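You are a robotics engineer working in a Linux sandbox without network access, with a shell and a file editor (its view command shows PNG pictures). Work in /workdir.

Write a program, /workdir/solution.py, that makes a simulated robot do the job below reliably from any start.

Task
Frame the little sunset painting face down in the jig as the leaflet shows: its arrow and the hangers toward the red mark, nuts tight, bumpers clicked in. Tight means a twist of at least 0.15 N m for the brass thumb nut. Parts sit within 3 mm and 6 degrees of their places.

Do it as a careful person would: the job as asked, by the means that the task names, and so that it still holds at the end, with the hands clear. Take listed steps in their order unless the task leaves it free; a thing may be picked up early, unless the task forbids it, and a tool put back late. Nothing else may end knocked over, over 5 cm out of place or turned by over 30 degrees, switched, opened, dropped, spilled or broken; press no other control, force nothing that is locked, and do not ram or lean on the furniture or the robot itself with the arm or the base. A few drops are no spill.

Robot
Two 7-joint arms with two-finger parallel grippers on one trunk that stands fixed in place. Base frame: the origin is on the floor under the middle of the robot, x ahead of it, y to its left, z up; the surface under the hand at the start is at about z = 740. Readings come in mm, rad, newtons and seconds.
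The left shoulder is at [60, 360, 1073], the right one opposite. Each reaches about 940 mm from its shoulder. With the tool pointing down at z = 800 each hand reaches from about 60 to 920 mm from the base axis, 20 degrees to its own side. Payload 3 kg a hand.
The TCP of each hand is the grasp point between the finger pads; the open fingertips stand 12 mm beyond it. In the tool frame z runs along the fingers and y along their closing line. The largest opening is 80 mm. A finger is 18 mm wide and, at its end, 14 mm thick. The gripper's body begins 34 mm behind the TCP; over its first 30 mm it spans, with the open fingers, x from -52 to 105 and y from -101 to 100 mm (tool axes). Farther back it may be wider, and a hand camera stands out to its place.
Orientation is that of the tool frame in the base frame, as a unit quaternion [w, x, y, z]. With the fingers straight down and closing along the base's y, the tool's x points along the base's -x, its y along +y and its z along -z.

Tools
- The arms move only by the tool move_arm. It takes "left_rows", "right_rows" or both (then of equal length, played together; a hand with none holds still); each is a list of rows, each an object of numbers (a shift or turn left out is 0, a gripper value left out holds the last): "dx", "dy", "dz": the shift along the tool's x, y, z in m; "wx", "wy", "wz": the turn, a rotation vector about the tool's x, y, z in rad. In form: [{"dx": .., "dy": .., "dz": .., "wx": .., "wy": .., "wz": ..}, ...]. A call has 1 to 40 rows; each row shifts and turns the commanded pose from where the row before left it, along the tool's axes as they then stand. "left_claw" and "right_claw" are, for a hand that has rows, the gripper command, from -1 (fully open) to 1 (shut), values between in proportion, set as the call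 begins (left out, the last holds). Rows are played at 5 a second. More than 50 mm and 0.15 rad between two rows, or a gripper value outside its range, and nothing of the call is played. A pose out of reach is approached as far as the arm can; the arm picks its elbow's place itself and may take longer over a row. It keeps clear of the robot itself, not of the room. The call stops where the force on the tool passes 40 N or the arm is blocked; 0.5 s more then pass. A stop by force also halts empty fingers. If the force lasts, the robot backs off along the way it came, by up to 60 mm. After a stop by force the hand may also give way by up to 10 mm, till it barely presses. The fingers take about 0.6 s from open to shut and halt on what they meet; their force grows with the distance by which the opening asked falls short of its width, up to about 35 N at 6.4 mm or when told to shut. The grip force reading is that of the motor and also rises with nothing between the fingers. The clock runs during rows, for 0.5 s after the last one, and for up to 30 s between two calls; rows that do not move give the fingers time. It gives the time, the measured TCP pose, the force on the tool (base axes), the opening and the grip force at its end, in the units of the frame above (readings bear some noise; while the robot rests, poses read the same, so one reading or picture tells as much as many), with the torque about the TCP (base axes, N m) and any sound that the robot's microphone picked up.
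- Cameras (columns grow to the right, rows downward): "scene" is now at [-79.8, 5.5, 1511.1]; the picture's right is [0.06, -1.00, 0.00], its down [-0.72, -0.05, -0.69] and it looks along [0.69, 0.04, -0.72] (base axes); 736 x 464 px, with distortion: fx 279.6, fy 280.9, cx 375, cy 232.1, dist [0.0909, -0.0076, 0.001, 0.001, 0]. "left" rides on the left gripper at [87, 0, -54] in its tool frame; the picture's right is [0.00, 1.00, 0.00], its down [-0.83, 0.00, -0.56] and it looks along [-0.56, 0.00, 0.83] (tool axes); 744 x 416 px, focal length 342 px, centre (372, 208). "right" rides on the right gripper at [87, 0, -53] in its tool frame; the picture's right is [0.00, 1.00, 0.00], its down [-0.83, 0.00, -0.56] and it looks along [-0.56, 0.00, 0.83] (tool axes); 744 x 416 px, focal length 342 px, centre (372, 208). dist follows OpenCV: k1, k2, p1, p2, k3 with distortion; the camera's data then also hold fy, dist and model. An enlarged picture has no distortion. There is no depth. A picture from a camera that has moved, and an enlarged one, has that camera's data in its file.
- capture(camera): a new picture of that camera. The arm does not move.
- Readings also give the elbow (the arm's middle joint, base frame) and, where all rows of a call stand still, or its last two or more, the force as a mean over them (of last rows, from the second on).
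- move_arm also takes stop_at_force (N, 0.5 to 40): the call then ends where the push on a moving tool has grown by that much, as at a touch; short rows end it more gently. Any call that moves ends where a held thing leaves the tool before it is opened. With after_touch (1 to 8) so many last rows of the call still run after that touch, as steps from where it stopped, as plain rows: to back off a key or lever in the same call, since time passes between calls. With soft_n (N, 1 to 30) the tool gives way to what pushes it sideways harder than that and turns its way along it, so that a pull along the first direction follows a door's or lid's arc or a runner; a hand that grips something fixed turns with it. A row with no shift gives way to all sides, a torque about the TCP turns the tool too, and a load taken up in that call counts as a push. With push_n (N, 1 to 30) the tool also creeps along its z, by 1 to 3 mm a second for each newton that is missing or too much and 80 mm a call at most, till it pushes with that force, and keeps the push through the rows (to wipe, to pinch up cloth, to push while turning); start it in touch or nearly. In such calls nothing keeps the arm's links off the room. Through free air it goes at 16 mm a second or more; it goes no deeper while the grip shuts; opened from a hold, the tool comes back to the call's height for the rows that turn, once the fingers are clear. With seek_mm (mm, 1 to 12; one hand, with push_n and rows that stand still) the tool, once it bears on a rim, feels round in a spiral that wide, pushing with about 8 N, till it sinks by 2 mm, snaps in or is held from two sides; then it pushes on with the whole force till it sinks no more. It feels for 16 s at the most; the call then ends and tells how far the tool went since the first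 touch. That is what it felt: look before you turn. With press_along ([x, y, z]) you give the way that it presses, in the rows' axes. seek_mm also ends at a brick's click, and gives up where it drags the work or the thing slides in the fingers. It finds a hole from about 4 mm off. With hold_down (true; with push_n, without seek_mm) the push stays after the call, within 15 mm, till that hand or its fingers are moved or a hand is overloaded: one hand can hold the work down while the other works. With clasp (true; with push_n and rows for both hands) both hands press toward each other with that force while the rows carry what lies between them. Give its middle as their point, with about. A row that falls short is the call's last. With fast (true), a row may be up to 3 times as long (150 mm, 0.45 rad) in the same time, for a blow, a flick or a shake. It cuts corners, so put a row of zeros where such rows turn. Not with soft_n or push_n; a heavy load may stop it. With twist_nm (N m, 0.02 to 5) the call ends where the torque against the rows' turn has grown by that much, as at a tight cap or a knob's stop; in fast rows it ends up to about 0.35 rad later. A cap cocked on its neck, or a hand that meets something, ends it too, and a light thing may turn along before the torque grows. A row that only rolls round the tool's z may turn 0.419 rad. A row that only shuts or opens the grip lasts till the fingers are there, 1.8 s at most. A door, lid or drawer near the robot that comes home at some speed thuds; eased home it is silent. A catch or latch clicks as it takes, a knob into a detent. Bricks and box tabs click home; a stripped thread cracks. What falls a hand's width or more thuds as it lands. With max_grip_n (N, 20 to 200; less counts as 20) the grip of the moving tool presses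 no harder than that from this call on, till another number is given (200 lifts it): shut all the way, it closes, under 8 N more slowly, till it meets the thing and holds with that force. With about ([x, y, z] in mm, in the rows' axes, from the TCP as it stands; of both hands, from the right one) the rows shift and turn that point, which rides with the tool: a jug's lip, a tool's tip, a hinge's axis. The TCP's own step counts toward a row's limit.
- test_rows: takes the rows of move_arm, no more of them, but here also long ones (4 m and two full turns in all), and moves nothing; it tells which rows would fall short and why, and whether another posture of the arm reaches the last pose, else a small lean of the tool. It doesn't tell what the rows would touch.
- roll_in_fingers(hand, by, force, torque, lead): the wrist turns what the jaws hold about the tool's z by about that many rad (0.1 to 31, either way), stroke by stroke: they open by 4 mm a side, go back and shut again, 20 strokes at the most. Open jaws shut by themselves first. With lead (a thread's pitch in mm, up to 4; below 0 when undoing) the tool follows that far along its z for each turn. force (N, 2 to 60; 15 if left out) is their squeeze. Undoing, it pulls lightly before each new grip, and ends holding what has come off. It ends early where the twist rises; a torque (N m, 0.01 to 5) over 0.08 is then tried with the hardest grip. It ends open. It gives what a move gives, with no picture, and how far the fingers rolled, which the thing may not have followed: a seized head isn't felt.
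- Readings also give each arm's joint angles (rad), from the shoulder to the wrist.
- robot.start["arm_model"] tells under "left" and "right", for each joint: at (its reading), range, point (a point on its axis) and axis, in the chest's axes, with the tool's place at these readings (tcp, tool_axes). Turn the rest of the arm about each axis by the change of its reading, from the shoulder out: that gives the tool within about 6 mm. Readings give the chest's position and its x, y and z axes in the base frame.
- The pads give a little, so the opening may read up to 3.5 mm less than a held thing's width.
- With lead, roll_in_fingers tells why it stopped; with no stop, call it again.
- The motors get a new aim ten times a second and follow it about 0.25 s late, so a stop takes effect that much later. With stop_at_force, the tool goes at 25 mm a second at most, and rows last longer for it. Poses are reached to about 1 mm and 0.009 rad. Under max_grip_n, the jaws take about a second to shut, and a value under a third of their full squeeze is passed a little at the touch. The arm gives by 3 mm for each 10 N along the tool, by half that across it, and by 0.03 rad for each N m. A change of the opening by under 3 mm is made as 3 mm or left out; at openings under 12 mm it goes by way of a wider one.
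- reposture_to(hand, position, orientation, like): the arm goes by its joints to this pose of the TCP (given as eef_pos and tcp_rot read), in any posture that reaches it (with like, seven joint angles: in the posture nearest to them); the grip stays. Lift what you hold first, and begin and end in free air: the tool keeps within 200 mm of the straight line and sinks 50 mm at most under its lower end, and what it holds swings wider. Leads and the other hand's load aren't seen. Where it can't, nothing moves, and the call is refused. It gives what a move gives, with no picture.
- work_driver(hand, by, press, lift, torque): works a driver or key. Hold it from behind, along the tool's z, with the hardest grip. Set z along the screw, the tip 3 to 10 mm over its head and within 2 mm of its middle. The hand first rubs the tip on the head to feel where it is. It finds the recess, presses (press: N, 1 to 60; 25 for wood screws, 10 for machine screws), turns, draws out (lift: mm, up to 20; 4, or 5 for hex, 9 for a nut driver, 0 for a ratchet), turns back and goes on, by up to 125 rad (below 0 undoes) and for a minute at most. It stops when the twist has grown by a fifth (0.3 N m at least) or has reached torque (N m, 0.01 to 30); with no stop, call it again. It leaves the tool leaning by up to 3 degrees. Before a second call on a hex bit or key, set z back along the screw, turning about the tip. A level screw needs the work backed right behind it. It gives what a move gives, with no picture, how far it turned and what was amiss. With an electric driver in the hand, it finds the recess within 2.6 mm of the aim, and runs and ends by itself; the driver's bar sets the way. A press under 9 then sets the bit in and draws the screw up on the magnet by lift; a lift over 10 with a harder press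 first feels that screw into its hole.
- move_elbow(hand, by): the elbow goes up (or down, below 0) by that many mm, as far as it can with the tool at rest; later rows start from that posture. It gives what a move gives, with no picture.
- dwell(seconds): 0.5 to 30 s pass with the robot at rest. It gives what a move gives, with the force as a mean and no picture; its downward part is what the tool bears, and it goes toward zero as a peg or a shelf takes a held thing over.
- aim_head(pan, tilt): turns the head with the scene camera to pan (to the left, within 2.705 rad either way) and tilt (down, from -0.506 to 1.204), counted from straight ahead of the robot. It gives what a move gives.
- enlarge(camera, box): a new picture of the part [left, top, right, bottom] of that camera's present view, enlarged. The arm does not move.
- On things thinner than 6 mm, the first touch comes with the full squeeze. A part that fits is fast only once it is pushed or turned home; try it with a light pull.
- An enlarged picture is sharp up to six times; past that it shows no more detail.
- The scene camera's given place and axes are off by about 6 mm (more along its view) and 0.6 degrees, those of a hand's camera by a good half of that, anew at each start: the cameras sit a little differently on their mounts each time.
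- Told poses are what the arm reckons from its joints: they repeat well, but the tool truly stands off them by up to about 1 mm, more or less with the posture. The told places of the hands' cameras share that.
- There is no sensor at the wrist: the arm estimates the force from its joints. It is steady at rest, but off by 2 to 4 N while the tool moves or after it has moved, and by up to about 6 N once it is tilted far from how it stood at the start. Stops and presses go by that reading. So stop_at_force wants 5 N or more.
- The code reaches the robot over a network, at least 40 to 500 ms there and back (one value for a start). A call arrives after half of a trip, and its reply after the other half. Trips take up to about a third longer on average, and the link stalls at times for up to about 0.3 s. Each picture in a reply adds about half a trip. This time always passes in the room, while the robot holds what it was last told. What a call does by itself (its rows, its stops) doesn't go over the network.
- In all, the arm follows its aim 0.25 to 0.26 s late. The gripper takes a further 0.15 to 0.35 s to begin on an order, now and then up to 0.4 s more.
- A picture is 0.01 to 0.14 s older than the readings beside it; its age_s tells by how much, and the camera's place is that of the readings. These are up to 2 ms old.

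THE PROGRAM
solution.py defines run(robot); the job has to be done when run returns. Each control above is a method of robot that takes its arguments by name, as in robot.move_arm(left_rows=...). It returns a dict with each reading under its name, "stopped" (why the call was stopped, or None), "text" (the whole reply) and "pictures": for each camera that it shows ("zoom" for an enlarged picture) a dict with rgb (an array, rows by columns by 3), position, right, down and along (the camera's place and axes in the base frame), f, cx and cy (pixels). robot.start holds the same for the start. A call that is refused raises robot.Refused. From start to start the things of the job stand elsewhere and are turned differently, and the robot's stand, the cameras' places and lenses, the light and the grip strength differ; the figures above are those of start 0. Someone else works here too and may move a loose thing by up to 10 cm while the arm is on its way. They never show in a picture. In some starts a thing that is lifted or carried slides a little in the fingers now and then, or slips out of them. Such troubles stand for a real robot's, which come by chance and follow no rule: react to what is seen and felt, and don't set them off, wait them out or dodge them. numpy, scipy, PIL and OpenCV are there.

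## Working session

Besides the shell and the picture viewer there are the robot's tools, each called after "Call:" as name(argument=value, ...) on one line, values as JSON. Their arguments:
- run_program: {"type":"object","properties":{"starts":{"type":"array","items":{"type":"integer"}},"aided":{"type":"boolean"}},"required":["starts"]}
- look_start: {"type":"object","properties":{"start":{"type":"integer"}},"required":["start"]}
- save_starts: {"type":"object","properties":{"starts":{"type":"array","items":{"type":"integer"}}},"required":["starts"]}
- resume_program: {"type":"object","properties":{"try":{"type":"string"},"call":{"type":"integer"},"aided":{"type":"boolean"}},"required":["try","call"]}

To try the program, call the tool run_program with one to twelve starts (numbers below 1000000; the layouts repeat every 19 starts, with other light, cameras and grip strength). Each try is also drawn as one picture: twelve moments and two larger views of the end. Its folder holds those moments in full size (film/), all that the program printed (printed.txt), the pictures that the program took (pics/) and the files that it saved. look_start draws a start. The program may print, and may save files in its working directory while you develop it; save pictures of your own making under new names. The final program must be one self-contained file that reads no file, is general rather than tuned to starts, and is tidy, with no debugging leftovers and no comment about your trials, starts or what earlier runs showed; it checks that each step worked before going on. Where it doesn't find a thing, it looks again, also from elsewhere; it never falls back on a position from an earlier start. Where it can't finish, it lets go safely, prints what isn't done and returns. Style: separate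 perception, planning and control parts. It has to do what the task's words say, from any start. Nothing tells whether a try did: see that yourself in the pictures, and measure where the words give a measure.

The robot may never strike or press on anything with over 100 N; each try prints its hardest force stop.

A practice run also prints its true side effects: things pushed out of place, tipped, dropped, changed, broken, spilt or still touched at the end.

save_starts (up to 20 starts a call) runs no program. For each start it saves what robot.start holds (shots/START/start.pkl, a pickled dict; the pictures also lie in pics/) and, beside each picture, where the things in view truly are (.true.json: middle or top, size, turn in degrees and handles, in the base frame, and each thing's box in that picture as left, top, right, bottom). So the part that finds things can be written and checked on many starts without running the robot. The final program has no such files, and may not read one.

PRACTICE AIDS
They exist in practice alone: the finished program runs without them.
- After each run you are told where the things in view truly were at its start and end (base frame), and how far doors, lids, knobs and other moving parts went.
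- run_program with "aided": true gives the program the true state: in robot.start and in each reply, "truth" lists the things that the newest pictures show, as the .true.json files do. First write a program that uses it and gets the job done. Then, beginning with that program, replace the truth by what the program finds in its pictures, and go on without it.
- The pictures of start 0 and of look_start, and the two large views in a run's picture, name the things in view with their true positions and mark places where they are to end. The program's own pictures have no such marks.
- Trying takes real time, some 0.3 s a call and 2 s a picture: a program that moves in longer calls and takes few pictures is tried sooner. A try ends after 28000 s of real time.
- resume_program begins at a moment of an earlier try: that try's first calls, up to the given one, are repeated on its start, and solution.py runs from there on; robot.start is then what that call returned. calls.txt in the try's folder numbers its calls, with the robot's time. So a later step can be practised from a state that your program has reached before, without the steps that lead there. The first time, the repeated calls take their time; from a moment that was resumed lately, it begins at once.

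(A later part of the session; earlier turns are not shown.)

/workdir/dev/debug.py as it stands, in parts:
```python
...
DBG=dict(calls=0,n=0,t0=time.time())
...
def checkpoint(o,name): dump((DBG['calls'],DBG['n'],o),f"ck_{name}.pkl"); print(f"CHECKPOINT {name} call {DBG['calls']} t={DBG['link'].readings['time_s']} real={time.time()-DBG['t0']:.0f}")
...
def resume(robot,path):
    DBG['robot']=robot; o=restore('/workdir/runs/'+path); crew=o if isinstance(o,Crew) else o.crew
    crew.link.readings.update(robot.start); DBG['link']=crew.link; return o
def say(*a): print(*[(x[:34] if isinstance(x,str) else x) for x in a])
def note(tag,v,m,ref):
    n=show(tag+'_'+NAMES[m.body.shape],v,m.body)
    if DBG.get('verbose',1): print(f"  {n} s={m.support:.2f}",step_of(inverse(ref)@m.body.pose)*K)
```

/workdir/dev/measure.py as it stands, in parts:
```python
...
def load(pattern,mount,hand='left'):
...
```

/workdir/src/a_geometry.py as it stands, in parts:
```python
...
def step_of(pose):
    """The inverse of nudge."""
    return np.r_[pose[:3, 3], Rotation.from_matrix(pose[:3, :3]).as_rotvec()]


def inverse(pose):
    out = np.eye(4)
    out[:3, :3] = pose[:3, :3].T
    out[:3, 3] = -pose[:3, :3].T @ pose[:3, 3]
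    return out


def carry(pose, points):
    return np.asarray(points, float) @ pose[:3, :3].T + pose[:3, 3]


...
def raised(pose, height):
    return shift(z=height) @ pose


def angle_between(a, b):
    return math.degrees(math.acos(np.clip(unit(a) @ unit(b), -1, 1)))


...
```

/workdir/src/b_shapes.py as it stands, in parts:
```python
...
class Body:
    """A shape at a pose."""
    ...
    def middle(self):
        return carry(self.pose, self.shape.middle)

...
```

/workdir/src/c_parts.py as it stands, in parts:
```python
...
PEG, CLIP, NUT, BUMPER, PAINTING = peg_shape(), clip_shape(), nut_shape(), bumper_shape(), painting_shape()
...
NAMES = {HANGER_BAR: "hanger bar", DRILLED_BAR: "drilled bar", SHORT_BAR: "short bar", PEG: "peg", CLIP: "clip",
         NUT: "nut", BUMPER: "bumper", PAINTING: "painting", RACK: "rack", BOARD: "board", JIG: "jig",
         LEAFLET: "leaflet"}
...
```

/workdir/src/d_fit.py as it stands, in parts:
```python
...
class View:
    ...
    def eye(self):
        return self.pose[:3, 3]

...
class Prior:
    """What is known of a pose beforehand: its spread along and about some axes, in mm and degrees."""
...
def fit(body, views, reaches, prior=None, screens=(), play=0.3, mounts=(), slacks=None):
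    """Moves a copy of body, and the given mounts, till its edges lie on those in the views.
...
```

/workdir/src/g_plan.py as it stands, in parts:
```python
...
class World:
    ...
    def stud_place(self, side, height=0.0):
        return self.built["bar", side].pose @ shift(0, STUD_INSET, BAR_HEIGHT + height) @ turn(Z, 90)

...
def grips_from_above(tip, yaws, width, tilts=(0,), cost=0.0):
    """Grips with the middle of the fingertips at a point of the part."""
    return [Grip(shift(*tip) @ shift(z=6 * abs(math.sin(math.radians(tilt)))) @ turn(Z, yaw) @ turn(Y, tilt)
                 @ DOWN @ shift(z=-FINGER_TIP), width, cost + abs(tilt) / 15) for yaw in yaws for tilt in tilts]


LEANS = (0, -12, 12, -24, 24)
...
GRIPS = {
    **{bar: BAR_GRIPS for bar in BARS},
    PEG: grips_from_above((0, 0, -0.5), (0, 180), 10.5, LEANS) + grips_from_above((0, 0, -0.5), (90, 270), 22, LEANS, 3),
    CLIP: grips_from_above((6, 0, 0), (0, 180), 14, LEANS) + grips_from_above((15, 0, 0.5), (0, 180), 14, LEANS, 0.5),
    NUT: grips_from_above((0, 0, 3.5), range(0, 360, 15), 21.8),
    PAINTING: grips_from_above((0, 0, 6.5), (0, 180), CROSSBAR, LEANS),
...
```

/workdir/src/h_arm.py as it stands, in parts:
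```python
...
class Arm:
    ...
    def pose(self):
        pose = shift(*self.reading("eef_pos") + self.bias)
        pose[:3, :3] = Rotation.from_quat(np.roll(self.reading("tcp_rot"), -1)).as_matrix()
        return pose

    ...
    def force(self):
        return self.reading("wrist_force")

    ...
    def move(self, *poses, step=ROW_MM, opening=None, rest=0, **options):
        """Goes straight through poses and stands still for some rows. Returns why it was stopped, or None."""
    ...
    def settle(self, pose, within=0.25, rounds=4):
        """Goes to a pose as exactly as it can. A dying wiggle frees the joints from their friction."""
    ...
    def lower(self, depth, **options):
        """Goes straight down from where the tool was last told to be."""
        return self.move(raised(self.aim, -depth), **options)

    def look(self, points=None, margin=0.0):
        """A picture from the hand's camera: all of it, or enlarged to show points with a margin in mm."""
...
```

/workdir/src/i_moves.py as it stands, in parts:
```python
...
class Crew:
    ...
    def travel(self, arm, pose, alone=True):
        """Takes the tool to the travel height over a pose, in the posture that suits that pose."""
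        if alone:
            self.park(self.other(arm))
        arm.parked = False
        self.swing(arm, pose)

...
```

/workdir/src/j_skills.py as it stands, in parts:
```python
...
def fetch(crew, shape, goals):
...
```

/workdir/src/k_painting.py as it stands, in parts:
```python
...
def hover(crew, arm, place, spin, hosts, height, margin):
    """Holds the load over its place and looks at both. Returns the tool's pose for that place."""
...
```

```bash
cd /workdir; cat src/j_skills.py src/k_painting.py; echo ------; cat dev/debug.py dev/x7.py dev/x4.py dev/off.py dev/build.sh
```

```text
def resting(body, ground):
    """The body lying flat on the ground in the way nearest to its pose, or None if it is far from any."""
    up = body.pose[2, :3]
    if body.shape in ROUND:
        ups = [Z, -Z, unit(up * (1, 1, 0) + 1e-9)]
    else:
        ups = [turn(Y, 7)[2, :3], -Z, Y, -Y] if body.shape is CLIP else [*np.eye(3), *-np.eye(3)]
    nearest = max(ups, key=lambda other: other @ up)
    flat = set_down(body.shape, body.pose @ swing(nearest, up), (*body.middle[:2], ground))
    return flat if angle_between(nearest, up) < 12 and abs(flat.middle[2] - body.middle[2]) < 3 else None


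def examine(world, arm, part):
    """Looks closely at a loose part and brings its pose up to date. Returns whether it is where it was."""
    view = arm.look(part.corners, 14)
    screens = world.screens(part)
    if part.shape in BARS:
        match = locate(view, [view], [part], 6, screens)
        flat = set_down(part.shape, match.body.pose, (*match.body.middle[:2], world.table))
        match = fit(flat, [view], (1.5, 1, 0.7, 0.5), lying(flat.pose, 0.02), screens)
    else:
        match = fit(hunt(view, [part], 4, screens)[0][1], [view], (2, 1.5, 1, 0.7), Prior(part.pose, (5, 5, 1), (4, 4, 15)), screens)
        flat = resting(match.body, world.ground(match.body.middle, part))
        if flat:
            match = fit(flat, [view], (1.5, 1, 0.7, 0.5), lying(flat.pose, 0.02), screens)
    note("examine", view, match, part.pose)
    if match.support < 0.5:
        return False
    part.pose, part.support = match.body.pose, match.support
    return True


def take(crew, arm, part, grip, opening):
    """Picks a part up and lifts it clear."""
    world = crew.world
    crew.travel(arm, part.pose @ grip.tool)
    arm.move(rest=1, opening=opening)
    for height in (40, 0):
        if not examine(world, arm, part):
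            raise Setback(f"the {NAMES[part.shape]} is not where it was")
        tool = part.pose @ grip.tool
        if height:
            arm.move(raised(tool, height), rest=2)
    error = inverse(raised(arm.pose, tool[2, 3] - arm.pose[2, 3])) @ tool
    aim = raised(arm.aim, tool[2, 3] - arm.pose[2, 3]) @ error
    if arm.move(raised(aim, 25), aim, step=10, stop_at_force=12):
        raise Setback("something is in the fingers' way")
    offset = (inverse(arm.pose) @ tool)[:3, 3] * (1, 0, 1)
    arm.move(rest=1, opening=0)
    say("closed", arm.opening, grip.width, offset)
    if abs(arm.opening + 1 - grip.width) > 3:
        raise Setback("the fingers missed")
    world.loose.remove(part)
    arm.load = Body(part.shape, shift(*offset) @ inverse(grip.tool))
    arm.lower(-40, step=20, rest=1)
    check_load(arm, arm.look(carry(arm.pose, arm.load.corners), 6))


def check_load(arm, view, screens=()):
    """Finds how the held part truly sits in the fingers."""
    guess = Body(arm.load.shape, view.tool @ arm.load.pose)
    prior = Prior(guess.pose, (1.5, 0.1, 0.02), (0.1, 1, 0.5), view.tool[:3, :3])
    match = fit(guess, [view], (2, 1.5, 1, 0.7, 0.5, 0.4), prior, screens, play=0.01)
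    note("load", view, match, guess.pose)
    arm.load = Body(guess.shape, inverse(view.tool) @ match.body.pose)


def sighted(view, body, screens, turnable=0.3):
    """A known body as it shows from the present posture of an arm."""
    prior = Prior(body.pose, (1.5, 1.5, 0.02), (0.02, 0.02, turnable))
    match = fit(body, [view], (2.5, 2, 1.5, 1, 0.7, 0.5), prior, screens, play=0.01)
    note("sighted", view, match, body.pose)
    return match


def seat_bar(crew, arm, side, goal):
    world = crew.world
    crew.travel(arm, goal @ inverse(arm.load.pose))
    arm.move(raised(goal, 35) @ inverse(arm.load.pose), rest=2)
    view = arm.look()
    check_load(arm, view)
    jig = sighted(view, world.jig, [Body(arm.load.shape, view.tool @ arm.load.pose), *world.bodies(world.jig)]).body
    local = jig.pose @ inverse(world.jig.pose)
    tool = local @ goal @ inverse(arm.load.pose)
    arm.move(raised(tool, 25))
    arm.settle(raised(tool, 24))

    stopped = arm.lower(arm.pose[2, 3] - tool[2, 3] + 1.5, step=3, stop_at_force=10)
    say("down", stopped, step_of(inverse(local @ goal) @ arm.pose @ arm.load.pose) * K, arm.force)
    arm.move(arm.aim @ shift(*inverse(arm.aim)[:3, :3] @ goal[:3, 1] * -2), step=1, rest=1)

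    bar = Body(arm.load.shape, inverse(local) @ goal)
    arm.move(rest=1, opening=BAR_WIDTH + 10)
    arm.load = None
    arm.lower(-45, step=15, rest=2)
    view = arm.look()
    jig = sighted(view, world.jig, [bar, *world.bodies(world.jig)]).body
    seen = sighted(view, Body(bar.shape, jig.pose @ inverse(world.jig.pose) @ goal), world.bodies(), 1.0).body
    world.built["bar", side] = Body(bar.shape, world.jig.pose @ inverse(jig.pose) @ seen.pose)
    say("result", step_of(inverse(goal) @ world.built["bar", side].pose) * K)


def take_stock(world, views, wanted):
    """Brings the list of loose parts up to date at the places that are wanted."""
    for part in [part for part in world.loose if wanted(part.middle)]:
        screens = world.screens(part)
        showing = views_of(part.middle + 0.3 * Z * np.ptp(part.corners[:, 2]), views, screens)
        if not part.certain or showing and fit(part, showing, (2, 1.5, 1), Prior(part.pose, (2, 2, 1), (2, 2, 4)), screens).support < 0.45:
            world.loose.remove(part)
    if any(world.missing(shape) for shape in BARS):
        for match in find_bars(views, world.table, [body for body in world.bodies() if body.shape is not LEAFLET]):
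            if world.missing(match.body.shape) > 0:
                world.loose.append(Part(match.body.shape, match.body.pose, max(match.support, 0.6)))
    if any(world.missing(shape) > 0 for shape in LIES):
        for match in find_small(views, world.bodies(), world.table, wanted):
            world.loose.append(Part(match.body.shape, match.body.pose, match.support,
                                    views_of(match.body.middle - 6 * Z, views, world.screens(), 3)))


def rescan(crew, point):
    """Looks over the surroundings of a point again."""
    views = []
    for yaw in (0, 180):
        arm = crew.view_of(crew.arms, np.r_[point[:2], crew.world.table], 330, from_above(yaw))
        if arm:
            arm.move(rest=1, opening=80)
            views.append(arm.look())
    take_stock(crew.world, views, lambda spot: np.linalg.norm((spot - point)[:2]) < 160)


def fetch(crew, shape, goals):
    w = crew.world
    for attempt in range(4):
        part, plan = next((part, plan) for part in w.loose if part.shape is shape and part.certain
                          for plan in [plan_direct(w, crew.arms, part, goals)] if plan)
        say(NAMES[shape], plan.arm.side, plan.place, part.middle, step_of(plan.grip.tool) * K)
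        try:
            take(crew, plan.arm, part, plan.grip, plan.opening)
            return plan
        except Setback as setback:
            say(str(setback))
            plan.arm.move(rest=1, opening=plan.opening)
            crew.rise(plan.arm)
            rescan(crew, part.middle)


def seat_peg(crew, arm, corner, goal):
    world = crew.world
    spin = inverse(world.peg_place(corner)) @ goal
    sides = [("bar", k % 4) for k in (corner, corner + 1)]
    crew.travel(arm, goal @ inverse(arm.load.pose))
    for attempt in range(5):
        arm.move(raised(goal, 28) @ inverse(arm.load.pose), rest=2)
        view = arm.look(np.vstack([carry(arm.pose, arm.load.corners), carry(raised(goal, 6), PEG.corners)]), 12)
        check_load(arm, view)
        held = Body(PEG, view.tool @ arm.load.pose)
        for side in sides:
            world.built[side] = sighted(view, world.built[side], [held, *world.screens(world.built[side])]).body
        goal = world.peg_place(corner) @ spin
        tool = goal @ inverse(arm.load.pose)
        arm.move(raised(tool, 17))
        arm.settle(raised(tool, 16), 0.2)
        err = lambda: step_of(inverse(goal) @ arm.pose @ arm.load.pose) * K
        e0 = err()
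        arm.lower(arm.pose[2, 3] - tool[2, 3] - 9, step=1.5, rest=1)
        height = arm.pose[2, 3] - tool[2, 3]
        say("gap", pocket_between(*(world.built[side] for side in sides))[1], e0[[0, 1, 5]], "down", err()[[0, 1, 2, 5]], arm.force[2])
        if height > 10.7 and attempt >= 2:
            arm.move(rest=3, push_n=8, seek_mm=2)
            height = arm.pose[2, 3] - tool[2, 3]
            say("seek", err()[[0, 1, 2, 5]])
        if height < 10.7:
            break
        show("stuck", arm.look(carry(raised(goal, 10), PEG.corners), 10), Body(PEG, arm.pose @ arm.load.pose))
        arm.load.pose = inverse(arm.pose) @ raised(arm.pose @ arm.load.pose, 13 - height)
    arm.lower(2, step=1.5)
    arm.move(rest=1, opening=arm.opening + 8)
    arm.load = None
    arm.lower(-25, rest=2, step=10)
    show("released", arm.look(carry(raised(goal, 6), PEG.corners), 10), Body(PEG, goal))
    world.built["peg", corner] = Body(PEG, goal)


def pitched(pitch, roll):
    """The tool pointing along x and pitched down, with one finger above the other."""
    up = roll * turn(Y, pitch)[:3, 2]
    along = turn(Y, pitch)[:3, 0]
    return from_axes(np.cross(up, along), up, along)


def hook_path(painting, roll, aside, pitch):
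    """The tool's poses that put the lower finger under the right end of the painting
    on its rack, and tip it up till the fingers can close on it."""
    inward = painting.pose[:3, 1] * np.sign(painting.pose[1, 1])
    edge = shift(*painting.pose[:3, 3] - PAINTING_THICKNESS * Z) @ turn(Z, heading(inward)) @ shift(-PAINTING_HALF[1], aside)
    pivot, depth = PAINTING_HALF[1] + 46.7, 10.0

    def tool(tilt, pitch, below=0.0, back=0.0):
        prop = carry(shift(pivot) @ turn(Y, tilt), (depth - back - pivot, 0, -below))
        return edge @ shift(*prop) @ pitched(pitch, roll) @ shift(0, roll * 40, 6.5)

    return ([tool(0, pitch, -22, 50), tool(0, pitch, 3, depth + 4), tool(0, pitch, 3)]
            + [tool(11 * k, pitch + (26 - pitch) * k) for k in np.linspace(0, 1, 5)])


def plan_handover(world, giver, taker, held):
    """Where one arm holds the painting out, and the grip with which the other takes it."""
    roll = np.sign(held[1, 2])
    tools = np.array([shift(x, y, world.table + 280) @ turn(Z, yaw) @ pitched(pitch, roll)
                      for x, y in ((500, 0), (600, 0), (700, 0)) for yaw in (-30, 0, 30, 45, 60) for pitch in (30, 45)])
    joints, strain = giver.chain.solve(tools)
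    strain = strain + 0.5 * np.abs(joints - giver.joints).max(1)
    options = []
    for grip in GRIPS[PAINTING]:
        seat = taker.chain.solve([world.painting_place() @ grip.tool])[1][0]
        costs = strain + grip.cost + 2 * seat + np.maximum(
            *(taker.chain.solve(tools @ held @ grip.tool @ shift(z=-back))[1] for back in (0, 100)))
        options.append((costs.min(), tools[costs.argmin()], grip))
    return min(options, key=lambda option: option[0])[1:]


def hover(crew, arm, place, spin, hosts, height, margin):
    """Holds the load over its place and looks at both. Returns the tool's pose for that place."""
    world = crew.world
    goal = place() @ spin
    arm.move(raised(goal, height) @ inverse(arm.load.pose), rest=2)
    view = arm.look(np.vstack([carry(arm.pose, arm.load.corners), carry(raised(goal, 6), arm.load.shape.corners)]), margin)
    check_load(arm, view)
    held = Body(arm.load.shape, view.tool @ arm.load.pose)
    for host in hosts:
        host.pose = sighted(view, host, [held, *world.screens(host)]).body.pose
    return place() @ spin @ inverse(arm.load.pose)
------
# ---- development harness (not part of the final program) ----
import pickle,time,io,os,glob
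np.set_printoptions(linewidth=200,precision=2,suppress=True)
K=np.array([1,1,1,57.3,57.3,57.3])
def ps(T): return f"{T[:3,3].round(2)} {Rotation.from_matrix(T[:3,:3]).as_euler('ZYX',degrees=True).round(1)}"
SH={v:k for k,v in NAMES.items()}
DBG=dict(calls=0,n=0,t0=time.time())
class _P(pickle.Pickler):
    def persistent_id(s,o):
        if isinstance(o,Shape) and o in NAMES: return ('s',NAMES[o])
        if o is DBG.get('robot'): return ('r','')
        if isinstance(o,type) and o.__module__==__name__: return ('c',o.__name__)
class _U(pickle.Unpickler):
    def persistent_load(s,p): return SH[p[1]] if p[0]=='s' else DBG.get('robot') if p[0]=='r' else globals()[p[1]]
def _vstate(v): d={k:x for k,x in v.__dict__.items() if k!='image'}; d['rgb']=cv2.imencode('.png',v.rgb.astype(np.uint8))[1]; return d
def _vset(v,d): v.__dict__.update(d); v.rgb=cv2.imdecode(d['rgb'],1).astype(np.float32); v.image=cv2.GaussianBlur(v.rgb,(0,0),0.7)
View.__getstate__=_vstate; View.__setstate__=_vset
def dump(o,name):
    with open(name,'wb') as f: _P(f).dump(o)
def undump(name): return _U(open(name,'rb')).load()
def checkpoint(o,name): dump((DBG['calls'],DBG['n'],o),f"ck_{name}.pkl"); print(f"CHECKPOINT {name} call {DBG['calls']} t={DBG['link'].readings['time_s']} real={time.time()-DBG['t0']:.0f}")
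def restore(path):
    DBG['calls'],DBG['n'],o=undump(path); return o
_call=Link.call
def _counted(s,control,**a):
    DBG['link']=s
    try: r=_call(s,control,**a)
    except s.robot.Refused as e: print('REFUSED',control,str(e)[:160]); raise
    DBG['calls']+=1; return r
Link.call=_counted
def draw(v,bodies,screens=(),gain=1.25):
    im=np.clip(255*(v.rgb[:,:,::-1]/255)**(1/gain),0,255).astype(np.uint8)
    for i,b in enumerate(bodies):
        for p in Trace(v,b,[o for o in list(bodies)+list(screens) if o is not b]).pixels:
            x,y=np.round(p).astype(int); im[y:y+2,x:x+2]=((255,60,0),(0,0,255),(0,200,0))[i%3]
    return np.ascontiguousarray(im[::-1,::-1])
def show(tag,v,*bodies):
    DBG['n']+=1; name=f"d{DBG['n']:03d}_{tag.replace(' ','_')}"; cv2.imwrite(name+'.jpg',draw(v,bodies),[1,90]); dump((v,bodies),name+'.pkl'); return name
def resume(robot,path):
    DBG['robot']=robot; o=restore('/workdir/runs/'+path); crew=o if isinstance(o,Crew) else o.crew
    crew.link.readings.update(robot.start); DBG['link']=crew.link; return o
def say(*a): print(*[(x[:34] if isinstance(x,str) else x) for x in a])
def note(tag,v,m,ref):
    n=show(tag+'_'+NAMES[m.body.shape],v,m.body)
    if DBG.get('verbose',1): print(f"  {n} s={m.support:.2f}",step_of(inverse(ref)@m.body.pose)*K)
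def run(robot):
    crew=resume(robot,'018_start2/ck_pegs.pkl'); w=crew.world; DBG['verbose']=1
    p=[b for b in w.loose if b.shape is PAINTING][0]; R,L=crew.right,crew.left; roll=1
    path=hook_path(p,roll,0,48)
    crew.travel(R,raised(path[0],60)); R.move(rest=2,opening=80); R.move(raised(path[0],40),rest=2)
    v=R.look(); m=fit(p,[v],(4,3,2,1.5,1),lying(p.pose,.3)); p.pose=m.body.pose
    path=hook_path(p,roll,0,48)
    R.move(path[0],step=20); R.move(path[1],path[2],step=6,rest=1,stop_at_force=12); R.move(*path[3:],step=8)
    R.move(rest=2,opening=0); R.lower(-120,step=20,rest=1)
    P=placed(np.round(inverse(path[-1])@p.pose),(0,roll*8,80)); R.load=Body(PAINTING,P); w.loose.remove(p)
    check_load(R,R.look())
    T,grip=plan_handover(w,R,L,R.load.pose); say(ps(T),ps(grip.tool))
    crew.swing(R,T)
    P=R.pose@R.load.pose
    crew.travel(L,P@grip.tool@shift(z=-100),alone=False); L.move(rest=1,opening=40)
    for back in (45,0):
        v=L.look(); m=fit(Body(PAINTING,P),[v],(4,3,2,1.5,1,.7),Prior(P,(5,5,5),(3,3,3))); note('offer',v,m,P); P=m.body.pose
        say(L.move(P@grip.tool@shift(z=-back),step=15,rest=2),step_of(inverse(P@grip.tool)@L.pose)*K,L.force,R.force)
    L.move(rest=1,opening=0); say('closed',L.opening,L.force,R.force); show('both',L.look())
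    L.load=Body(PAINTING,inverse(L.pose)@P); L.load=Body(PAINTING,shift(*(L.load.pose@grip.tool)[:3,3]*(1,0,1))@inverse(grip.tool))
    R.move(rest=1,opening=50); R.load=None; R.move(R.aim@shift(z=-60),step=20); check_load(L,L.look())
    R.move(R.aim@shift(z=-60),step=30)
    bars=[w.built['bar',k] for k in range(4)]
    crew.travel(L,w.painting_place()@inverse(L.load.pose))
    tool=hover(crew,L,w.painting_place,np.eye(4),bars,32,60); goal=w.painting_place()
    err=lambda arm: step_of(inverse(goal)@arm.pose@arm.load.pose)*K
    L.move(raised(tool,21)); L.settle(raised(tool,20)); say('settled',err(L))
    L.lower(L.pose[2,3]-tool[2,3]-12,step=2,rest=1); say('part',err(L),L.force); show('part',L.look())
    L.lower(13,step=3,rest=1); say('down',err(L),L.force)
    L.move(rest=1,opening=30); L.load=None; L.lower(-60,step=15,rest=2)
    v=L.look(); m=fit(Body(PAINTING,goal),[v],(3,2,1.5,1,.7),Prior(goal,(5,5,5),(3,3,3)),bars); note('seated',v,m,goal)
    w.built['painting',0]=Body(PAINTING,goal)
    checkpoint(crew,'painting'); DBG['verbose']=0
    for k in range(4):
        plan=fetch(crew,CLIP,{s:raised(w.stud_place(s),2) for s in range(4) if ('clip',s) not in w.built}); arm=plan.arm; s=plan.place
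        crew.travel(arm,plan.goal@inverse(arm.load.pose))
        tool=hover(crew,arm,lambda:w.stud_place(s),np.eye(4),[w.built['bar',s]],34,12); goal=w.stud_place(s)
        arm.move(raised(tool,24)); arm.settle(raised(tool,23),.4); e=err(arm)
        arm.lower(arm.pose[2,3]-tool[2,3]-15,step=2,rest=1); say('part',e[[0,1,5]],err(arm),arm.force[2])
        arm.lower(arm.pose[2,3]-tool[2,3]-1.5,step=3,rest=1); say('down',err(arm),arm.force[2])
        arm.move(rest=1,opening=22); arm.load=None; arm.lower(-35,step=12,rest=2)
        v=arm.look(carry(goal,CLIP.corners),12); m=fit(Body(CLIP,goal),[v],(2,1.5,1,.7),Prior(goal,(2,2,2),(3,3,5)),[w.built['bar',s]]); DBG['verbose']=1; note('seated',v,m,goal); DBG['verbose']=0
        w.built['clip',s]=m.body
    checkpoint(crew,'clips')
def run(robot):
    DBG['robot']=robot; DBG['verbose']=0
    crew=Crew(robot); survey(crew); w=crew.world; checkpoint(crew,'survey')
    print([NAMES[p.shape][:3]+f'{p.support:.2f}'[1:] for p in w.loose])
    for shape,sides in ((HANGER_BAR,(0,)),(DRILLED_BAR,(2,)),(SHORT_BAR,(1,3)),(SHORT_BAR,(1,3))):
        plan=fetch(crew,shape,{s:w.bar_place(s) for s in sides if ('bar',s) not in w.built})
        seat_bar(crew,plan.arm,plan.place,plan.goal)
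    checkpoint(crew,'bars')
    for k in range(4):
        try: plan=fetch(crew,PEG,{s:w.peg_place(s) for s in range(4) if ('peg',s) not in w.built})
        except StopIteration: print('no plan'); break
        seat_peg(crew,plan.arm,plan.place,plan.goal)
    checkpoint(crew,'pegs')
import sys,glob
sys.path.insert(0,'/workdir/dev')
from mont import mont
for f in sorted(glob.glob('/workdir/src/[a-z]_*.py'))+['/workdir/dev/debug.py']: exec(compile(open(f).read(),f,'exec'),globals())
class _U(_U):
    def find_class(s,m,n): return globals()[n] if m in('<run_path>','__main__') else super().find_class(m,n)
def ld(pat): return undump(sorted(glob.glob('/workdir/runs/'+pat+'*.pkl'))[-1])
#!/bin/bash
# build.sh [extra files]: concatenates src parts (+ dev extras) into solution.py
cd /workdir; cat src/[a-z]_*.py "$@" > solution.py; python3 -c "import ast;ast.parse(open('solution.py').read())"; wc -l solution.py
```

```bash
cd /workdir; cat runs/023_start2/printed.txt; ls runs/023_start2; cat dev/mont.py; head -40 survey.txt
```

```text
  d057_load_painting s=0.73 [-0.62  0.    0.03  0.01  0.28 -0.18]
[ 600.      0.   1020.66] [ -45.   [ 0.  -0.  18.5] [ -0.   0. 180.]
  d058_offer_painting s=0.76 [-0.88 -0.32 -0.27  0.76 -0.78  0.07]
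None [  0.01  -0.25 -45.02  -0.1    0.06   0.12] [ 0.   2.  -1.6] [-0.9 -1.2 -3.1]
  d059_offer_painting s=0.76 [-0.35 -0.07 -0.27 -0.09  0.25  0.02]
None [ 0.68  0.21  0.61 -0.    0.3   0.14] [ 0.9  1.9 -1.3] [-0.7 -1.4 -2.9]
closed 19.5 [ 0.9  2.  -0.9] [-1.1 -1.4 -2.9]
  d061_load_painting s=0.80 [-0.56 -0.    0.02 -0.15  1.03  0.1 ]
  d062_load_painting s=0.79 [ 0.05  0.02  0.01  0.01 -0.07 -0.06]
  d063_sighted_hanger_bar s=0.87 [ 0.5  -0.03  0.    0.   -0.   -0.01]
  d064_sighted_short_bar s=0.80 [-0.72 -0.79 -0.    0.    0.    0.06]
  d065_sighted_drilled_bar s=0.00 [0. 0. 0. 0. 0. 0.]
  d066_sighted_short_bar s=0.78 [ 0.2  -0.83  0.    0.   -0.   -0.05]
settled [ 0.14 -0.31 19.39 -0.05  0.16  0.1 ]
part [-0.19  0.29 12.6  -0.05  0.28  0.1 ] [-0.1  0.3  2.4]
down [ 0.19 -0.07  0.6   0.18  0.28  0.1 ] [ 1.1 -0.4  1.3]
  d068_seated_painting s=0.74 [ 0.22  0.01  0.11 -0.01  0.19  0.13]
CHECKPOINT painting call 280 t=493.5 real=75
clip right 3 [829.83 -58.78 743.89] [  1.12   0.    13.4    0.   156.01   0.  ]
closed 12.9 14 [-0.12  0.    0.53]
part [0.13 0.15 0.1 ] [ 0.13  0.05 14.92  0.15  0.03  0.1 ] 0.3
down [ 0.73 -0.15  1.12  0.15  0.03  0.1 ] -0.1
  d074_seated_clip s=0.91 [ 1.52  0.12 -0.07  0.04 -0.25  0.5 ]
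clip left 1 [ 571.36 -183.9   751.81] [  6.     0.    12.     0.   180.01   0.  ]
closed 12.9 14 [0.28 0.   0.18]
part [ 0.05 -0.19  0.11] [-0.05  0.11 14.86 -0.16  0.17  0.11] 1.9
down [-0.07  0.63  1.97 -0.08  0.25  0.12] 1.6
  d080_seated_clip s=0.94 [ 0.56 -0.87  0.38 -0.02  0.4  -0.14]
clip left 2 [512.51  18.58 742.81] [  6.     0.    12.     0.   180.01   0.  ]
closed 12.9 14 [-0.53  0.   -0.32]
part [ 0.24 -0.06 -0.03] [ 1.27 -0.08 20.61 -0.   -0.07 -0.03] 15.5
down [ 3.88 -0.63  8.02 -0.12 -0.64  0.08] 27.6
  d086_seated_clip s=0.33 [-2.21 -0.86  2.89 -1.83 -0.45 -2.2 ]
clip left 0 [498.64  79.23 743.41] [   6.     -0.     12.   -180.01    0.      0.  ]
closed 12.9 14 [ 0.16 -0.    0.24]
part [-0.08 -0.04  0.06] [-0.27  0.17 15.77  0.04  0.04  0.06] 2.1
down [-0.37  0.07  1.47  0.04  0.04  0.06] 0.2
  d092_seated_clip s=0.89 [ 1.09  0.21  0.67 -2.39 -0.67  0.04]
CHECKPOINT clips call 371 t=640.1 real=222
calls.txt
ck_clips.pkl
ck_painting.pkl
d057_load_painting.jpg
d057_load_painting.pkl
d058_offer_painting.jpg
d058_offer_painting.pkl
d059_offer_painting.jpg
d059_offer_painting.pkl
d060_both.jpg
d060_both.pkl
d061_load_painting.jpg
d061_load_painting.pkl
d062_load_painting.jpg
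d062_load_painting.pkl
d063_sighted_hanger_bar.jpg
d063_sighted_hanger_bar.pkl
d064_sighted_short_bar.jpg
d064_sighted_short_bar.pkl
d065_sighted_drilled_bar.jpg
d065_sighted_drilled_bar.pkl
d066_sighted_short_bar.jpg
d066_sighted_short_bar.pkl
d067_part.jpg
d067_part.pkl
d068_seated_painting.jpg
d068_seated_painting.pkl
d069_examine_clip.jpg
d069_examine_clip.pkl
d070_examine_clip.jpg
d070_examine_clip.pkl
d071_load_clip.jpg
d071_load_clip.pkl
d072_load_clip.jpg
d072_load_clip.pkl
d073_sighted_short_bar.jpg
d073_sighted_short_bar.pkl
d074_seated_clip.jpg
d074_seated_clip.pkl
d075_examine_clip.jpg
d075_examine_clip.pkl
d076_examine_clip.jpg
d076_examine_clip.pkl
d077_load_clip.jpg
d077_load_clip.pkl
d078_load_clip.jpg
d078_load_clip.pkl
d079_sighted_short_bar.jpg
d079_sighted_short_bar.pkl
d080_seated_clip.jpg
d080_seated_clip.pkl
d081_examine_clip.jpg
d081_examine_clip.pkl
d082_examine_clip.jpg
d082_examine_clip.pkl
d083_load_clip.jpg
d083_load_clip.pkl
d084_load_clip.jpg
d084_load_clip.pkl
d085_sighted_drilled_bar.jpg
d085_sighted_drilled_bar.pkl
d086_seated_clip.jpg
d086_seated_clip.pkl
d087_examine_clip.jpg
d087_examine_clip.pkl
d088_examine_clip.jpg
d088_examine_clip.pkl
d089_load_clip.jpg
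d089_load_clip.pkl
d090_load_clip.jpg
d090_load_clip.pkl
d091_sighted_hanger_bar.jpg
d091_sighted_hanger_bar.pkl
d092_seated_clip.jpg
d092_seated_clip.pkl
film
film.png
pics
printed.txt
solution.py
import sys,cv2,numpy as np
def mont(files,out,cols=2,scale=1.0,rot=False):
    ims=[cv2.imread(f) if isinstance(f,str) else f for f in files]
    if rot: ims=[i[::-1,::-1] for i in ims]
    ims=[cv2.resize(i,None,fx=scale,fy=scale,interpolation=cv2.INTER_AREA if scale<1 else cv2.INTER_CUBIC) for i in ims]
    h=max(i.shape[0] for i in ims);w=max(i.shape[1] for i in ims)
    rows=-(-len(ims)//cols)
    o=np.zeros((rows*h,cols*w,3),np.uint8)
    for k,i in enumerate(ims):
        o[k//cols*h:k//cols*h+i.shape[0],k%cols*w:k%cols*w+i.shape[1]]=i
    cv2.imwrite(out,o)
if __name__=='__main__':
    mont(sys.argv[4:],sys.argv[1],int(sys.argv[2]),abs(float(sys.argv[3])),float(sys.argv[3])<0)
== start 0 [447.7, 324.0, 996.7] [518.2, -137.1, 1025.7] [0.1, -0.2, 1072.9] [0.065, 0.806] [1.0, -0.0002, 0.0]
    brass thumb nut [530.0, -124.0, 753.0] [22.0, 22.0, 11.0] -139.0 0 [748.0, 759.0] 
    brass thumb nut [542.0, 37.0, 745.0] [22.0, 22.0, 11.0] -169.0 0 [740.0, 751.0] 
    brass thumb nut [858.0, -230.0, 745.0] [22.0, 22.0, 11.0] 33.0 0 [740.0, 751.0] 
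    drilled frame bar [746.0, 415.0, 760.0] [231.0, 32.0, 41.0] 2.0 0 [740.0, 781.0] 
    hanger frame bar [761.0, 553.0, 760.0] [231.0, 32.0, 41.0] -4.0 0 [740.0, 781.0] 
    little sunset painting [798.0, -96.0, 780.0] [178.0, 127.0, 16.0] -86.0 0 [772.0, 788.0] 
    short frame bar [646.0, 483.0, 760.0] [180.0, 32.0, 41.0] 1.0 0 [740.0, 781.0] 
    short frame bar [657.0, 680.0, 760.0] [180.0, 32.0, 41.0] -160.0 0 [740.0, 781.0] 
    white canvas clip [661.0, -86.0, 756.0] [14.0, 42.0, 11.0] 61.0 0 [751.0, 762.0] 
    white canvas clip [806.0, -2.0, 743.0] [14.0, 42.0, 11.0] -48.0 7 [735.0, 751.0] 
    white canvas clip [843.0, 225.0, 743.0] [14.0, 42.0, 11.0] 60.0 7 [735.0, 751.0] 
    white canvas clip [860.0, 91.0, 743.0] [14.0, 42.0, 11.0] 56.0 7 [735.0, 751.0] 
    yellow bow-tie peg [502.0, -201.0, 746.0] [22.0, 12.0, 13.0] 83.0 0 [740.0, 753.0] 
    yellow bow-tie peg [504.0, 87.0, 746.0] [22.0, 12.0, 13.0] -48.0 0 [740.0, 753.0] 
    yellow bow-tie peg [508.0, -43.0, 746.0] [22.0, 12.0, 13.0] -2.0 0 [740.0, 753.0] 
    yellow bow-tie peg [730.0, 28.0, 746.0] [22.0, 12.0, 13.0] -102.0 0 [740.0, 753.0] 
== start 1 [582.9, 147.9, 1066.3] [501.2, -282.9, 1046.9] [0.1, -0.1, 1073.1] [0.059, 0.857] [1.0, -0.0002, 0.0]
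    brass thumb nut [436.0, 36.0, 745.0] [22.0, 22.0, 11.0] 126.0 0 [740.0, 751.0] 
    brass thumb nut [616.0, -95.0, 745.0] [22.0, 22.0, 11.0] -180.0 0 [740.0, 751.0] 
    brass thumb nut [638.0, -329.0, 745.0] [22.0, 22.0, 11.0] 45.0 0 [740.0, 751.0] 
    drilled frame bar [580.0, 306.0, 760.0] [231.0, 32.0, 41.0] 175.0 0 [740.0, 781.0] 
    hanger frame bar [621.0, 428.0, 760.0] [231.0, 32.0, 41.0] 1.0 0 [740.0, 781.0] 
    little sunset painting [700.0, -192.0, 780.0] [178.0, 127.0, 16.0] -77.0 0 [772.0, 788.0] 
    short frame bar [562.0, 366.0, 760.0] [180.0, 32.0, 41.0] 2.0 0 [740.0, 781.0] 
    short frame bar [612.0, 567.0, 760.0] [180.0, 32.0, 41.0] 145.0 0 [740.0, 781.0] 
    white canvas clip [431.0, -49.0, 743.0] [14.0, 42.0, 11.0] 109.0 7 [735.0, 751.0] 
    white canvas clip [495.0, -51.0, 745.0] [14.0, 42.0, 11.0] 97.0 180 [740.0, 751.0] 
    white canvas clip [587.0, 131.0, 755.0] [14.0, 42.0, 11.0] 29.0 7 [747.0, 763.0] 
    white canvas clip [603.0, 33.0, 755.0] [14.0, 42.0, 11.0] 49.0 7 [747.0, 763.0] 
    yellow bow-tie peg [424.0, -105.0, 754.0] [22.0, 12.0, 13.0] 104.0 0 [748.0, 761.0] 
    yellow bow-tie peg [588.0, -319.0, 746.0] [22.0, 12.0, 13.0] 92.0 0 [740.0, 753.0] 
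    yellow bow-tie peg [594.0, -59.0, 746.0] [22.0, 12.0, 13.0] -167.0 0 [740.0, 753.0] 
    yellow bow-tie peg [670.0, -89.0, 746.0] [22.0, 12.0, 13.0] -171.0 0 [740.0, 753.0] 
== start 2 [650.4, 204.9, 1006.9] [568.5, -360.6, 1081.8] [-0.1, -0.1, 1073.0] [0.045, 0.799] [1.0, -0.0002, 0.0]
    brass thumb nut [509.0, 158.0, 745.0] [22.0, 22.0, 11.0] -74.0 0 [740.0, 751.0] 
    brass thumb nut [663.0, -308.0, 753.0] [22.0, 22.0, 11.0] -166.0 0 [748.0, 759.0] 
    brass thumb nut [833.0, 72.0, 745.0] [22.0, 22.0, 11.0] 10.0 0 [740.0, 751.0] 
    drilled frame bar [703.0, 296.0, 760.0] [231.0, 32.0, 41.0] -8.0 0 [740.0, 781.0] 
    hanger frame bar [630.0, 457.0, 760.0] [231.0, 32.0, 41.0] 2.0 0 [740.0, 781.0] 
```

View /workdir/start0/pics/000_scene.png

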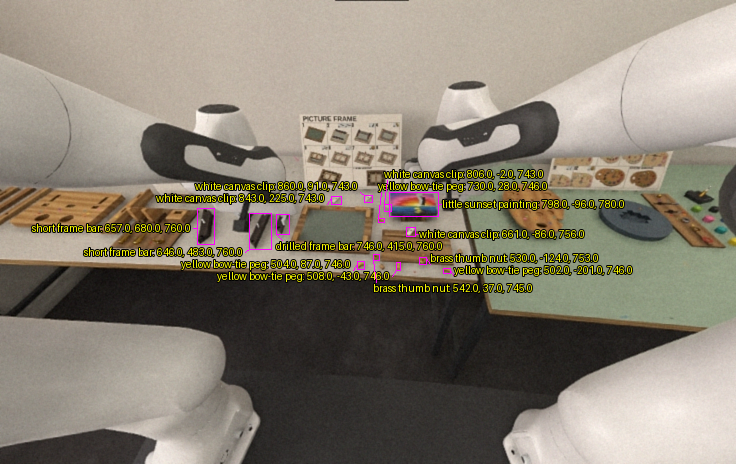

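```bash
cd /workdir/runs/023_start2; python3 ../../dev/mont.py /tmp/m.jpg 2 1 d082*.jpg d083*.jpg d084*.jpg d085*.jpg d086*.jpg d080*.jpg
```

```text
(no output)
```

View /tmp/m.jpg

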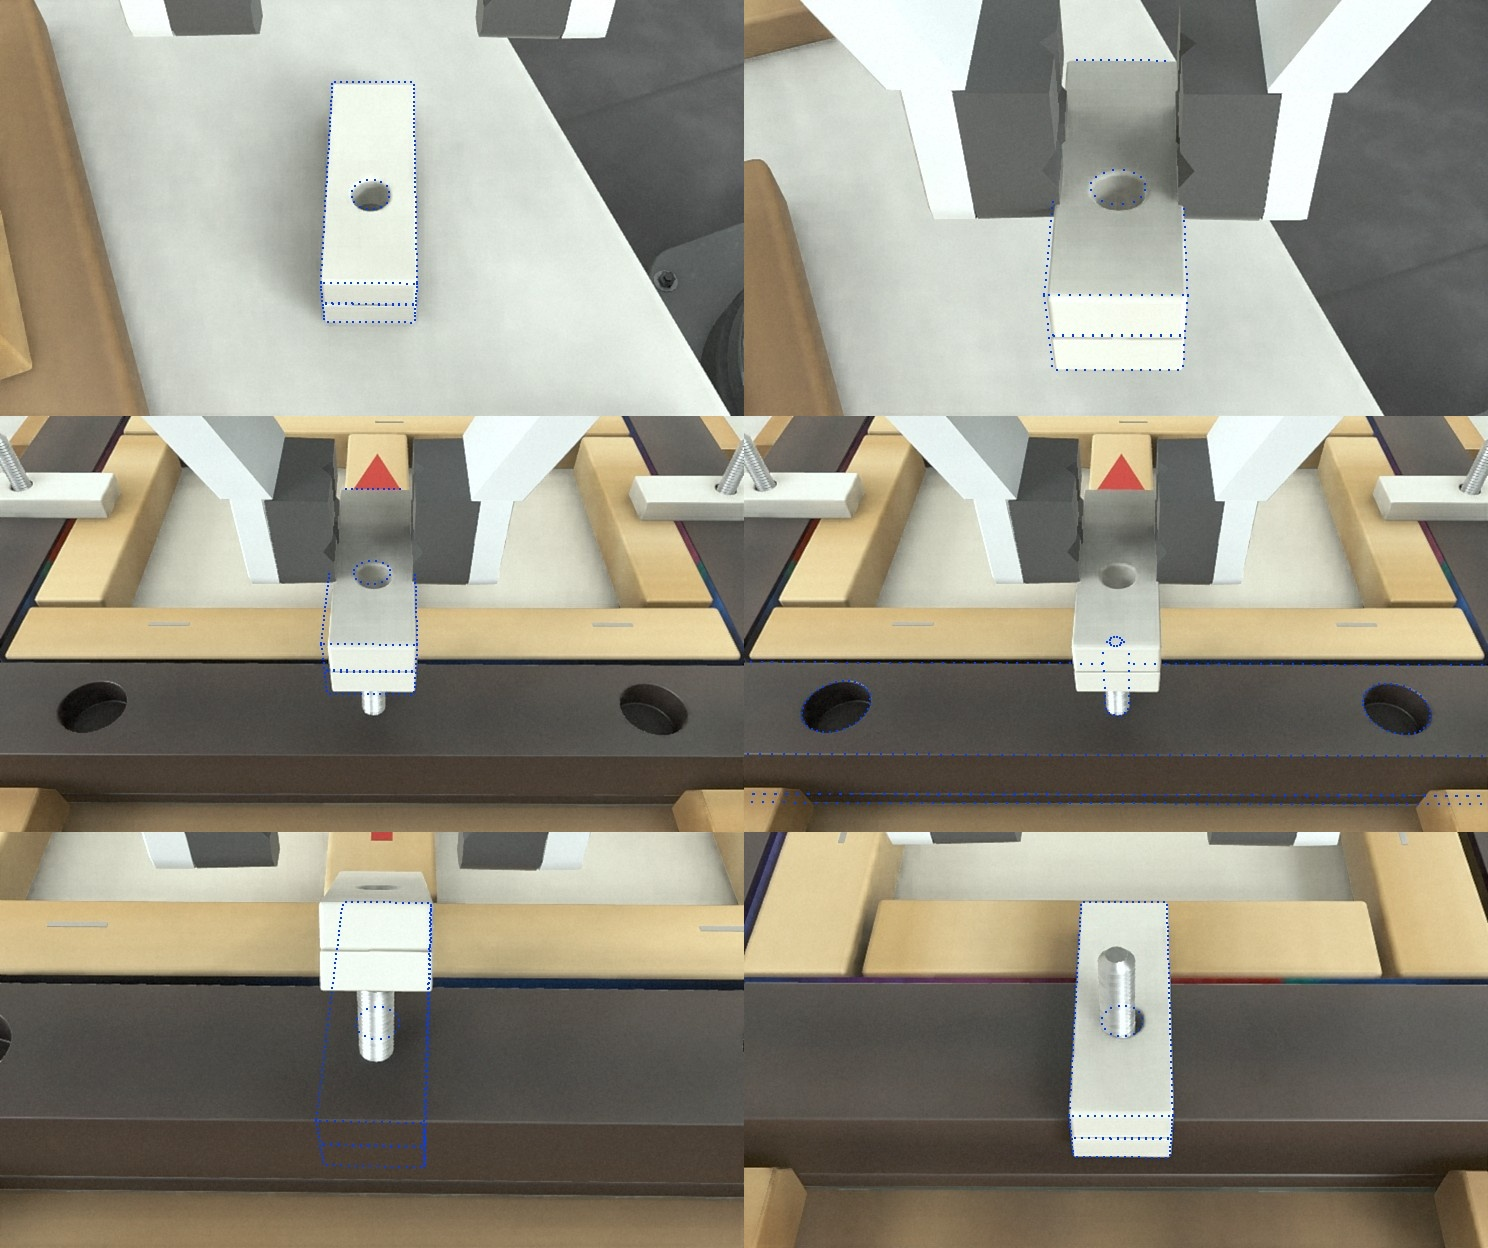

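```bash
cd /workdir; cat survey.py; python3 - <<'E'
import re
cur=None
for l in open('survey.txt'):
    if l.startswith('=='): cur=l.split()[2]; continue
    m=re.match(r'\s+(.*?) \[(.*?)\] \[(.*?)\] (\S+) (\S+) \[(.*?)\]',l)
    if not m: continue
    t=float(m.group(5))
    if t not in (0,7) : print(cur,m.group(1),m.group(2),'tilt',t,m.group(6))
E
cat dev/t_small.py; ls runs
```

```text
import json,pickle,glob
import numpy as np, cv2
for s in range(19):
    d=pickle.load(open(f'shots/{s}/start.pkl','rb'))
    print('== start',s,d['left_eef_pos'],d['right_eef_pos'],d['chest position'],d['head pan, tilt'],d['chest axes'][0])
    seen={}
    for c in('scene','left','right'):
        for t in json.load(open(f'shots/{s}/pics/000_{c}.true.json'))['things']:
            seen[(t['name'],tuple(t['centre']))]=t
    for k in sorted(seen):
        t=seen[k]; print('   ',t['name'],t['centre'],t['size'],t['yaw'],t['tilt'],t['foot_top_z'],{a:b for a,b in t.items() if a not in('name','centre','size','yaw','tilt','foot_top_z','box')} or '')
1 white canvas clip 495.0, -51.0, 745.0 tilt 180.0 740.0, 751.0
4 brass thumb nut 337.0, -487.0, 750.0 tilt 90.0 736.0, 764.0
4 brass thumb nut 347.0, -176.0, 749.0 tilt 39.0 735.0, 763.0
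4 white canvas clip 342.0, 3.0, 750.0 tilt 12.0 740.0, 759.0
4 yellow bow-tie peg 488.0, -294.0, 746.0 tilt 90.0 740.0, 752.0
5 white canvas clip 557.0, -334.0, 756.0 tilt 6.0 748.0, 763.0
7 brass thumb nut 466.0, -21.0, 750.0 tilt 90.0 736.0, 764.0
7 white canvas clip 407.0, -11.0, 753.0 tilt 13.0 743.0, 763.0
8 white canvas clip 363.0, -83.0, 747.0 tilt 5.0 740.0, 755.0
8 yellow bow-tie peg 371.0, -260.0, 751.0 tilt 37.0 739.0, 763.0
11 brass thumb nut 447.0, 67.0, 749.0 tilt 41.0 735.0, 762.0
12 white canvas clip 488.0, -332.0, 748.0 tilt 19.0 735.0, 760.0
12 yellow bow-tie peg 583.0, -72.0, 751.0 tilt 30.0 739.0, 763.0
13 brass thumb nut 635.0, -113.0, 749.0 tilt 51.0 735.0, 764.0
14 brass thumb nut 520.0, -328.0, 747.0 tilt 27.0 736.0, 759.0
14 white canvas clip 596.0, -137.0, 751.0 tilt 18.0 739.0, 762.0
16 brass thumb nut 466.0, -237.0, 750.0 tilt 55.0 735.0, 764.0
16 white canvas clip 378.0, -241.0, 747.0 tilt 90.0 740.0, 754.0
16 white canvas clip 539.0, 49.0, 747.0 tilt 90.0 740.0, 754.0
16 yellow bow-tie peg 542.0, -34.0, 746.0 tilt 90.0 740.0, 752.0
17 white canvas clip 438.0, 96.0, 745.0 tilt 180.0 740.0, 751.0
17 white canvas clip 582.0, 40.0, 745.0 tilt 180.0 740.0, 751.0
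18 brass thumb nut 678.0, -48.0, 749.0 tilt 40.0 735.0, 763.0
exec(open('/workdir/dev/lib.py').read())
import os
SH={v:k for k,v in NAMES.items()}
TN={'yellow bow-tie peg':PEG,'white canvas clip':CLIP,'brass thumb nut':NUT,'cork bumper':BUMPER}
def large(s,fresh=False):
    vs,m,tr=survey(s); wide=[v for v in vs if v.p['box'] is None]; f=f'/tmp/known{s}.pkl'
    if os.path.exists(f) and not fresh:
        c,k=pickle.load(open(f,'rb'))
        for x,y in zip(m.values(),c): x.correction=y
        known=[Body(SH[n],p) for n,p in k]
    else:
        r=calibrate(find_jig(wide[0],752),wide); jig=r.body; table=jig.pose[2,3]-12
        top=[v for v in wide if v.p['tag'][:3] in('nea','far')]
        P=find_painting(top,table); B=find_board(top,table,[jig,P]); L,ls=find_leaflet(wide[1],jig); bars=find_bars(top+wide[:1],table,[jig,P])
        print(s,'jig',ps(jig.pose),round(r.support,2),'P',P and ps(P.pose),'B',B and ps(inverse(jig.pose)@B.pose),'L',ps(inverse(jig.pose)@L.pose),round(ls,2),[NAMES[b.shape][0] for b in bars])
        known=[jig,P,B,L]+bars
        pickle.dump(([m[k].correction for k in m],[(NAMES[b.shape],b.pose) for b in known]),open(f,'wb'))
    return vs,known,tr
if __name__=='__main__':
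  ims=[]
  for s in map(int,sys.argv[2:]):
    vs,known,tr=large(s); jig=known[0]; table=jig.pose[2,3]-12
    known.append(set_down(RACK,turn(Z,heading(known[1].pose[:3,0])),(*known[1].pose[:2,3],table)))
    use=[v for v in vs if v.p['tag'][:3] in('nea','far') and (v.p['box'] is None)==(sys.argv[1]=='wide')]
    t=time.time(); ms=find_small(use,known,table,lambda p:-230<p[0]-jig.pose[0,3]<250 and -540<p[1]-jig.pose[1,3]<400); print('start',s,round(time.time()-t,1),end='')
    tr=[x for x in tr if x['name'] in TN]; good=[];other=[]
    for mt in ms:
        b=mt.body; near=[x for x in tr if np.linalg.norm(np.array(x['centre'])-b.middle)<6 and TN[x['name']] is b.shape]
        tilt=angle_between(b.pose[:3,2],Z); txt=f'{NAMES[b.shape][0]}{mt.support*100:.0f}/{mt.balance*100:.0f}/{mt.merit:.0f}'
        if near and abs((tilt if b.shape is CLIP else min(tilt,180-tilt))-(near[0]['tilt'] if b.shape is CLIP else min(near[0]['tilt'],180-near[0]['tilt'])))<15: tr.remove(near[0]); good.append((mt.support,txt))
        else:
            other.append(txt); v=views_of(b.middle-(0,0,6),use,[])[0]; im=draw(v,[b],(b.middle,70,70),k=2 if v.p['box'] else 4); cv2.putText(im,f'{s} '+txt+f' t{tilt:.0f}',(2,12),0,.45,(0,0,255)); ims.append(im)
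    print('  good',len(good),*[x[1] for x in sorted(good)[:3]],'| other',*other,'| missed',[(x['name'][-4:],x['centre'],x['tilt']) for x in tr])
  if ims: mont(ims[:50],'/workdir/pics/m.png',10,1)
002_start0
003_start0
004_start0
005_start0
006_start19
007_start19
008_start17
009_start4
010_start0
011_start0
011_start1
011_start2
011_start3
012_start2
013_start2
014_start2
015_start2
016_start2
017_start2
018_start2
018_start6
019_start2
020_start2
021_start2
022_start2
023_start2
```

```bash
cd /workdir; cat > dev/x8.py <<'E'
def run(robot):
    crew=resume(robot,'023_start2/ck_painting.pkl'); w=crew.world; DBG['verbose']=0
    GRIPS[CLIP]=grips_from_above((2, 0, 0), (0, 180), 14, LEANS)
    err=lambda arm: step_of(inverse(goal)@arm.pose@arm.load.pose)*K
    for k in range(4):
        plan=fetch(crew,CLIP,{s:raised(w.stud_place(s),2) for s in range(4) if ('clip',s) not in w.built}); arm=plan.arm; s=plan.place
        crew.travel(arm,plan.goal@inverse(arm.load.pose))
        tool=hover(crew,arm,lambda:w.stud_place(s),np.eye(4),[w.built['bar',s]],34,12); goal=w.stud_place(s)
        arm.move(raised(tool,24)); arm.settle(raised(tool,23),.4); e=err(arm)
        arm.move(rest=3,push_n=5,seek_mm=3,press_along=(tool[:3,:3].T@-Z).tolist()); say('seek',e[[0,1,5]],err(arm),arm.force[2]); print(arm.link.readings['text'][-200:] if k==0 else '')
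        arm.lower(arm.pose[2,3]-tool[2,3]-1.5,step=3,rest=1); say('down',err(arm),arm.force[2])
        arm.move(rest=1,opening=22); arm.load=None; arm.lower(-35,step=12,rest=2)
        v=arm.look(carry(goal,CLIP.corners),12); m=fit(Body(CLIP,goal),[v],(2,1.5,1,.7),Prior(goal,(2,2,2),(3,3,5)),[w.built['bar',s]]); DBG['verbose']=1; note('seated',v,m,goal); DBG['verbose']=0
        w.built['clip',s]=m.body
    checkpoint(crew,'clips')
    print([(NAMES[p.shape],p.middle.round(),round(p.support,2),round(angle_between(p.pose[:3,2],Z))) for p in w.loose])
E
dev/build.sh dev/debug.py dev/x8.py
```

```text
1857 solution.py
```

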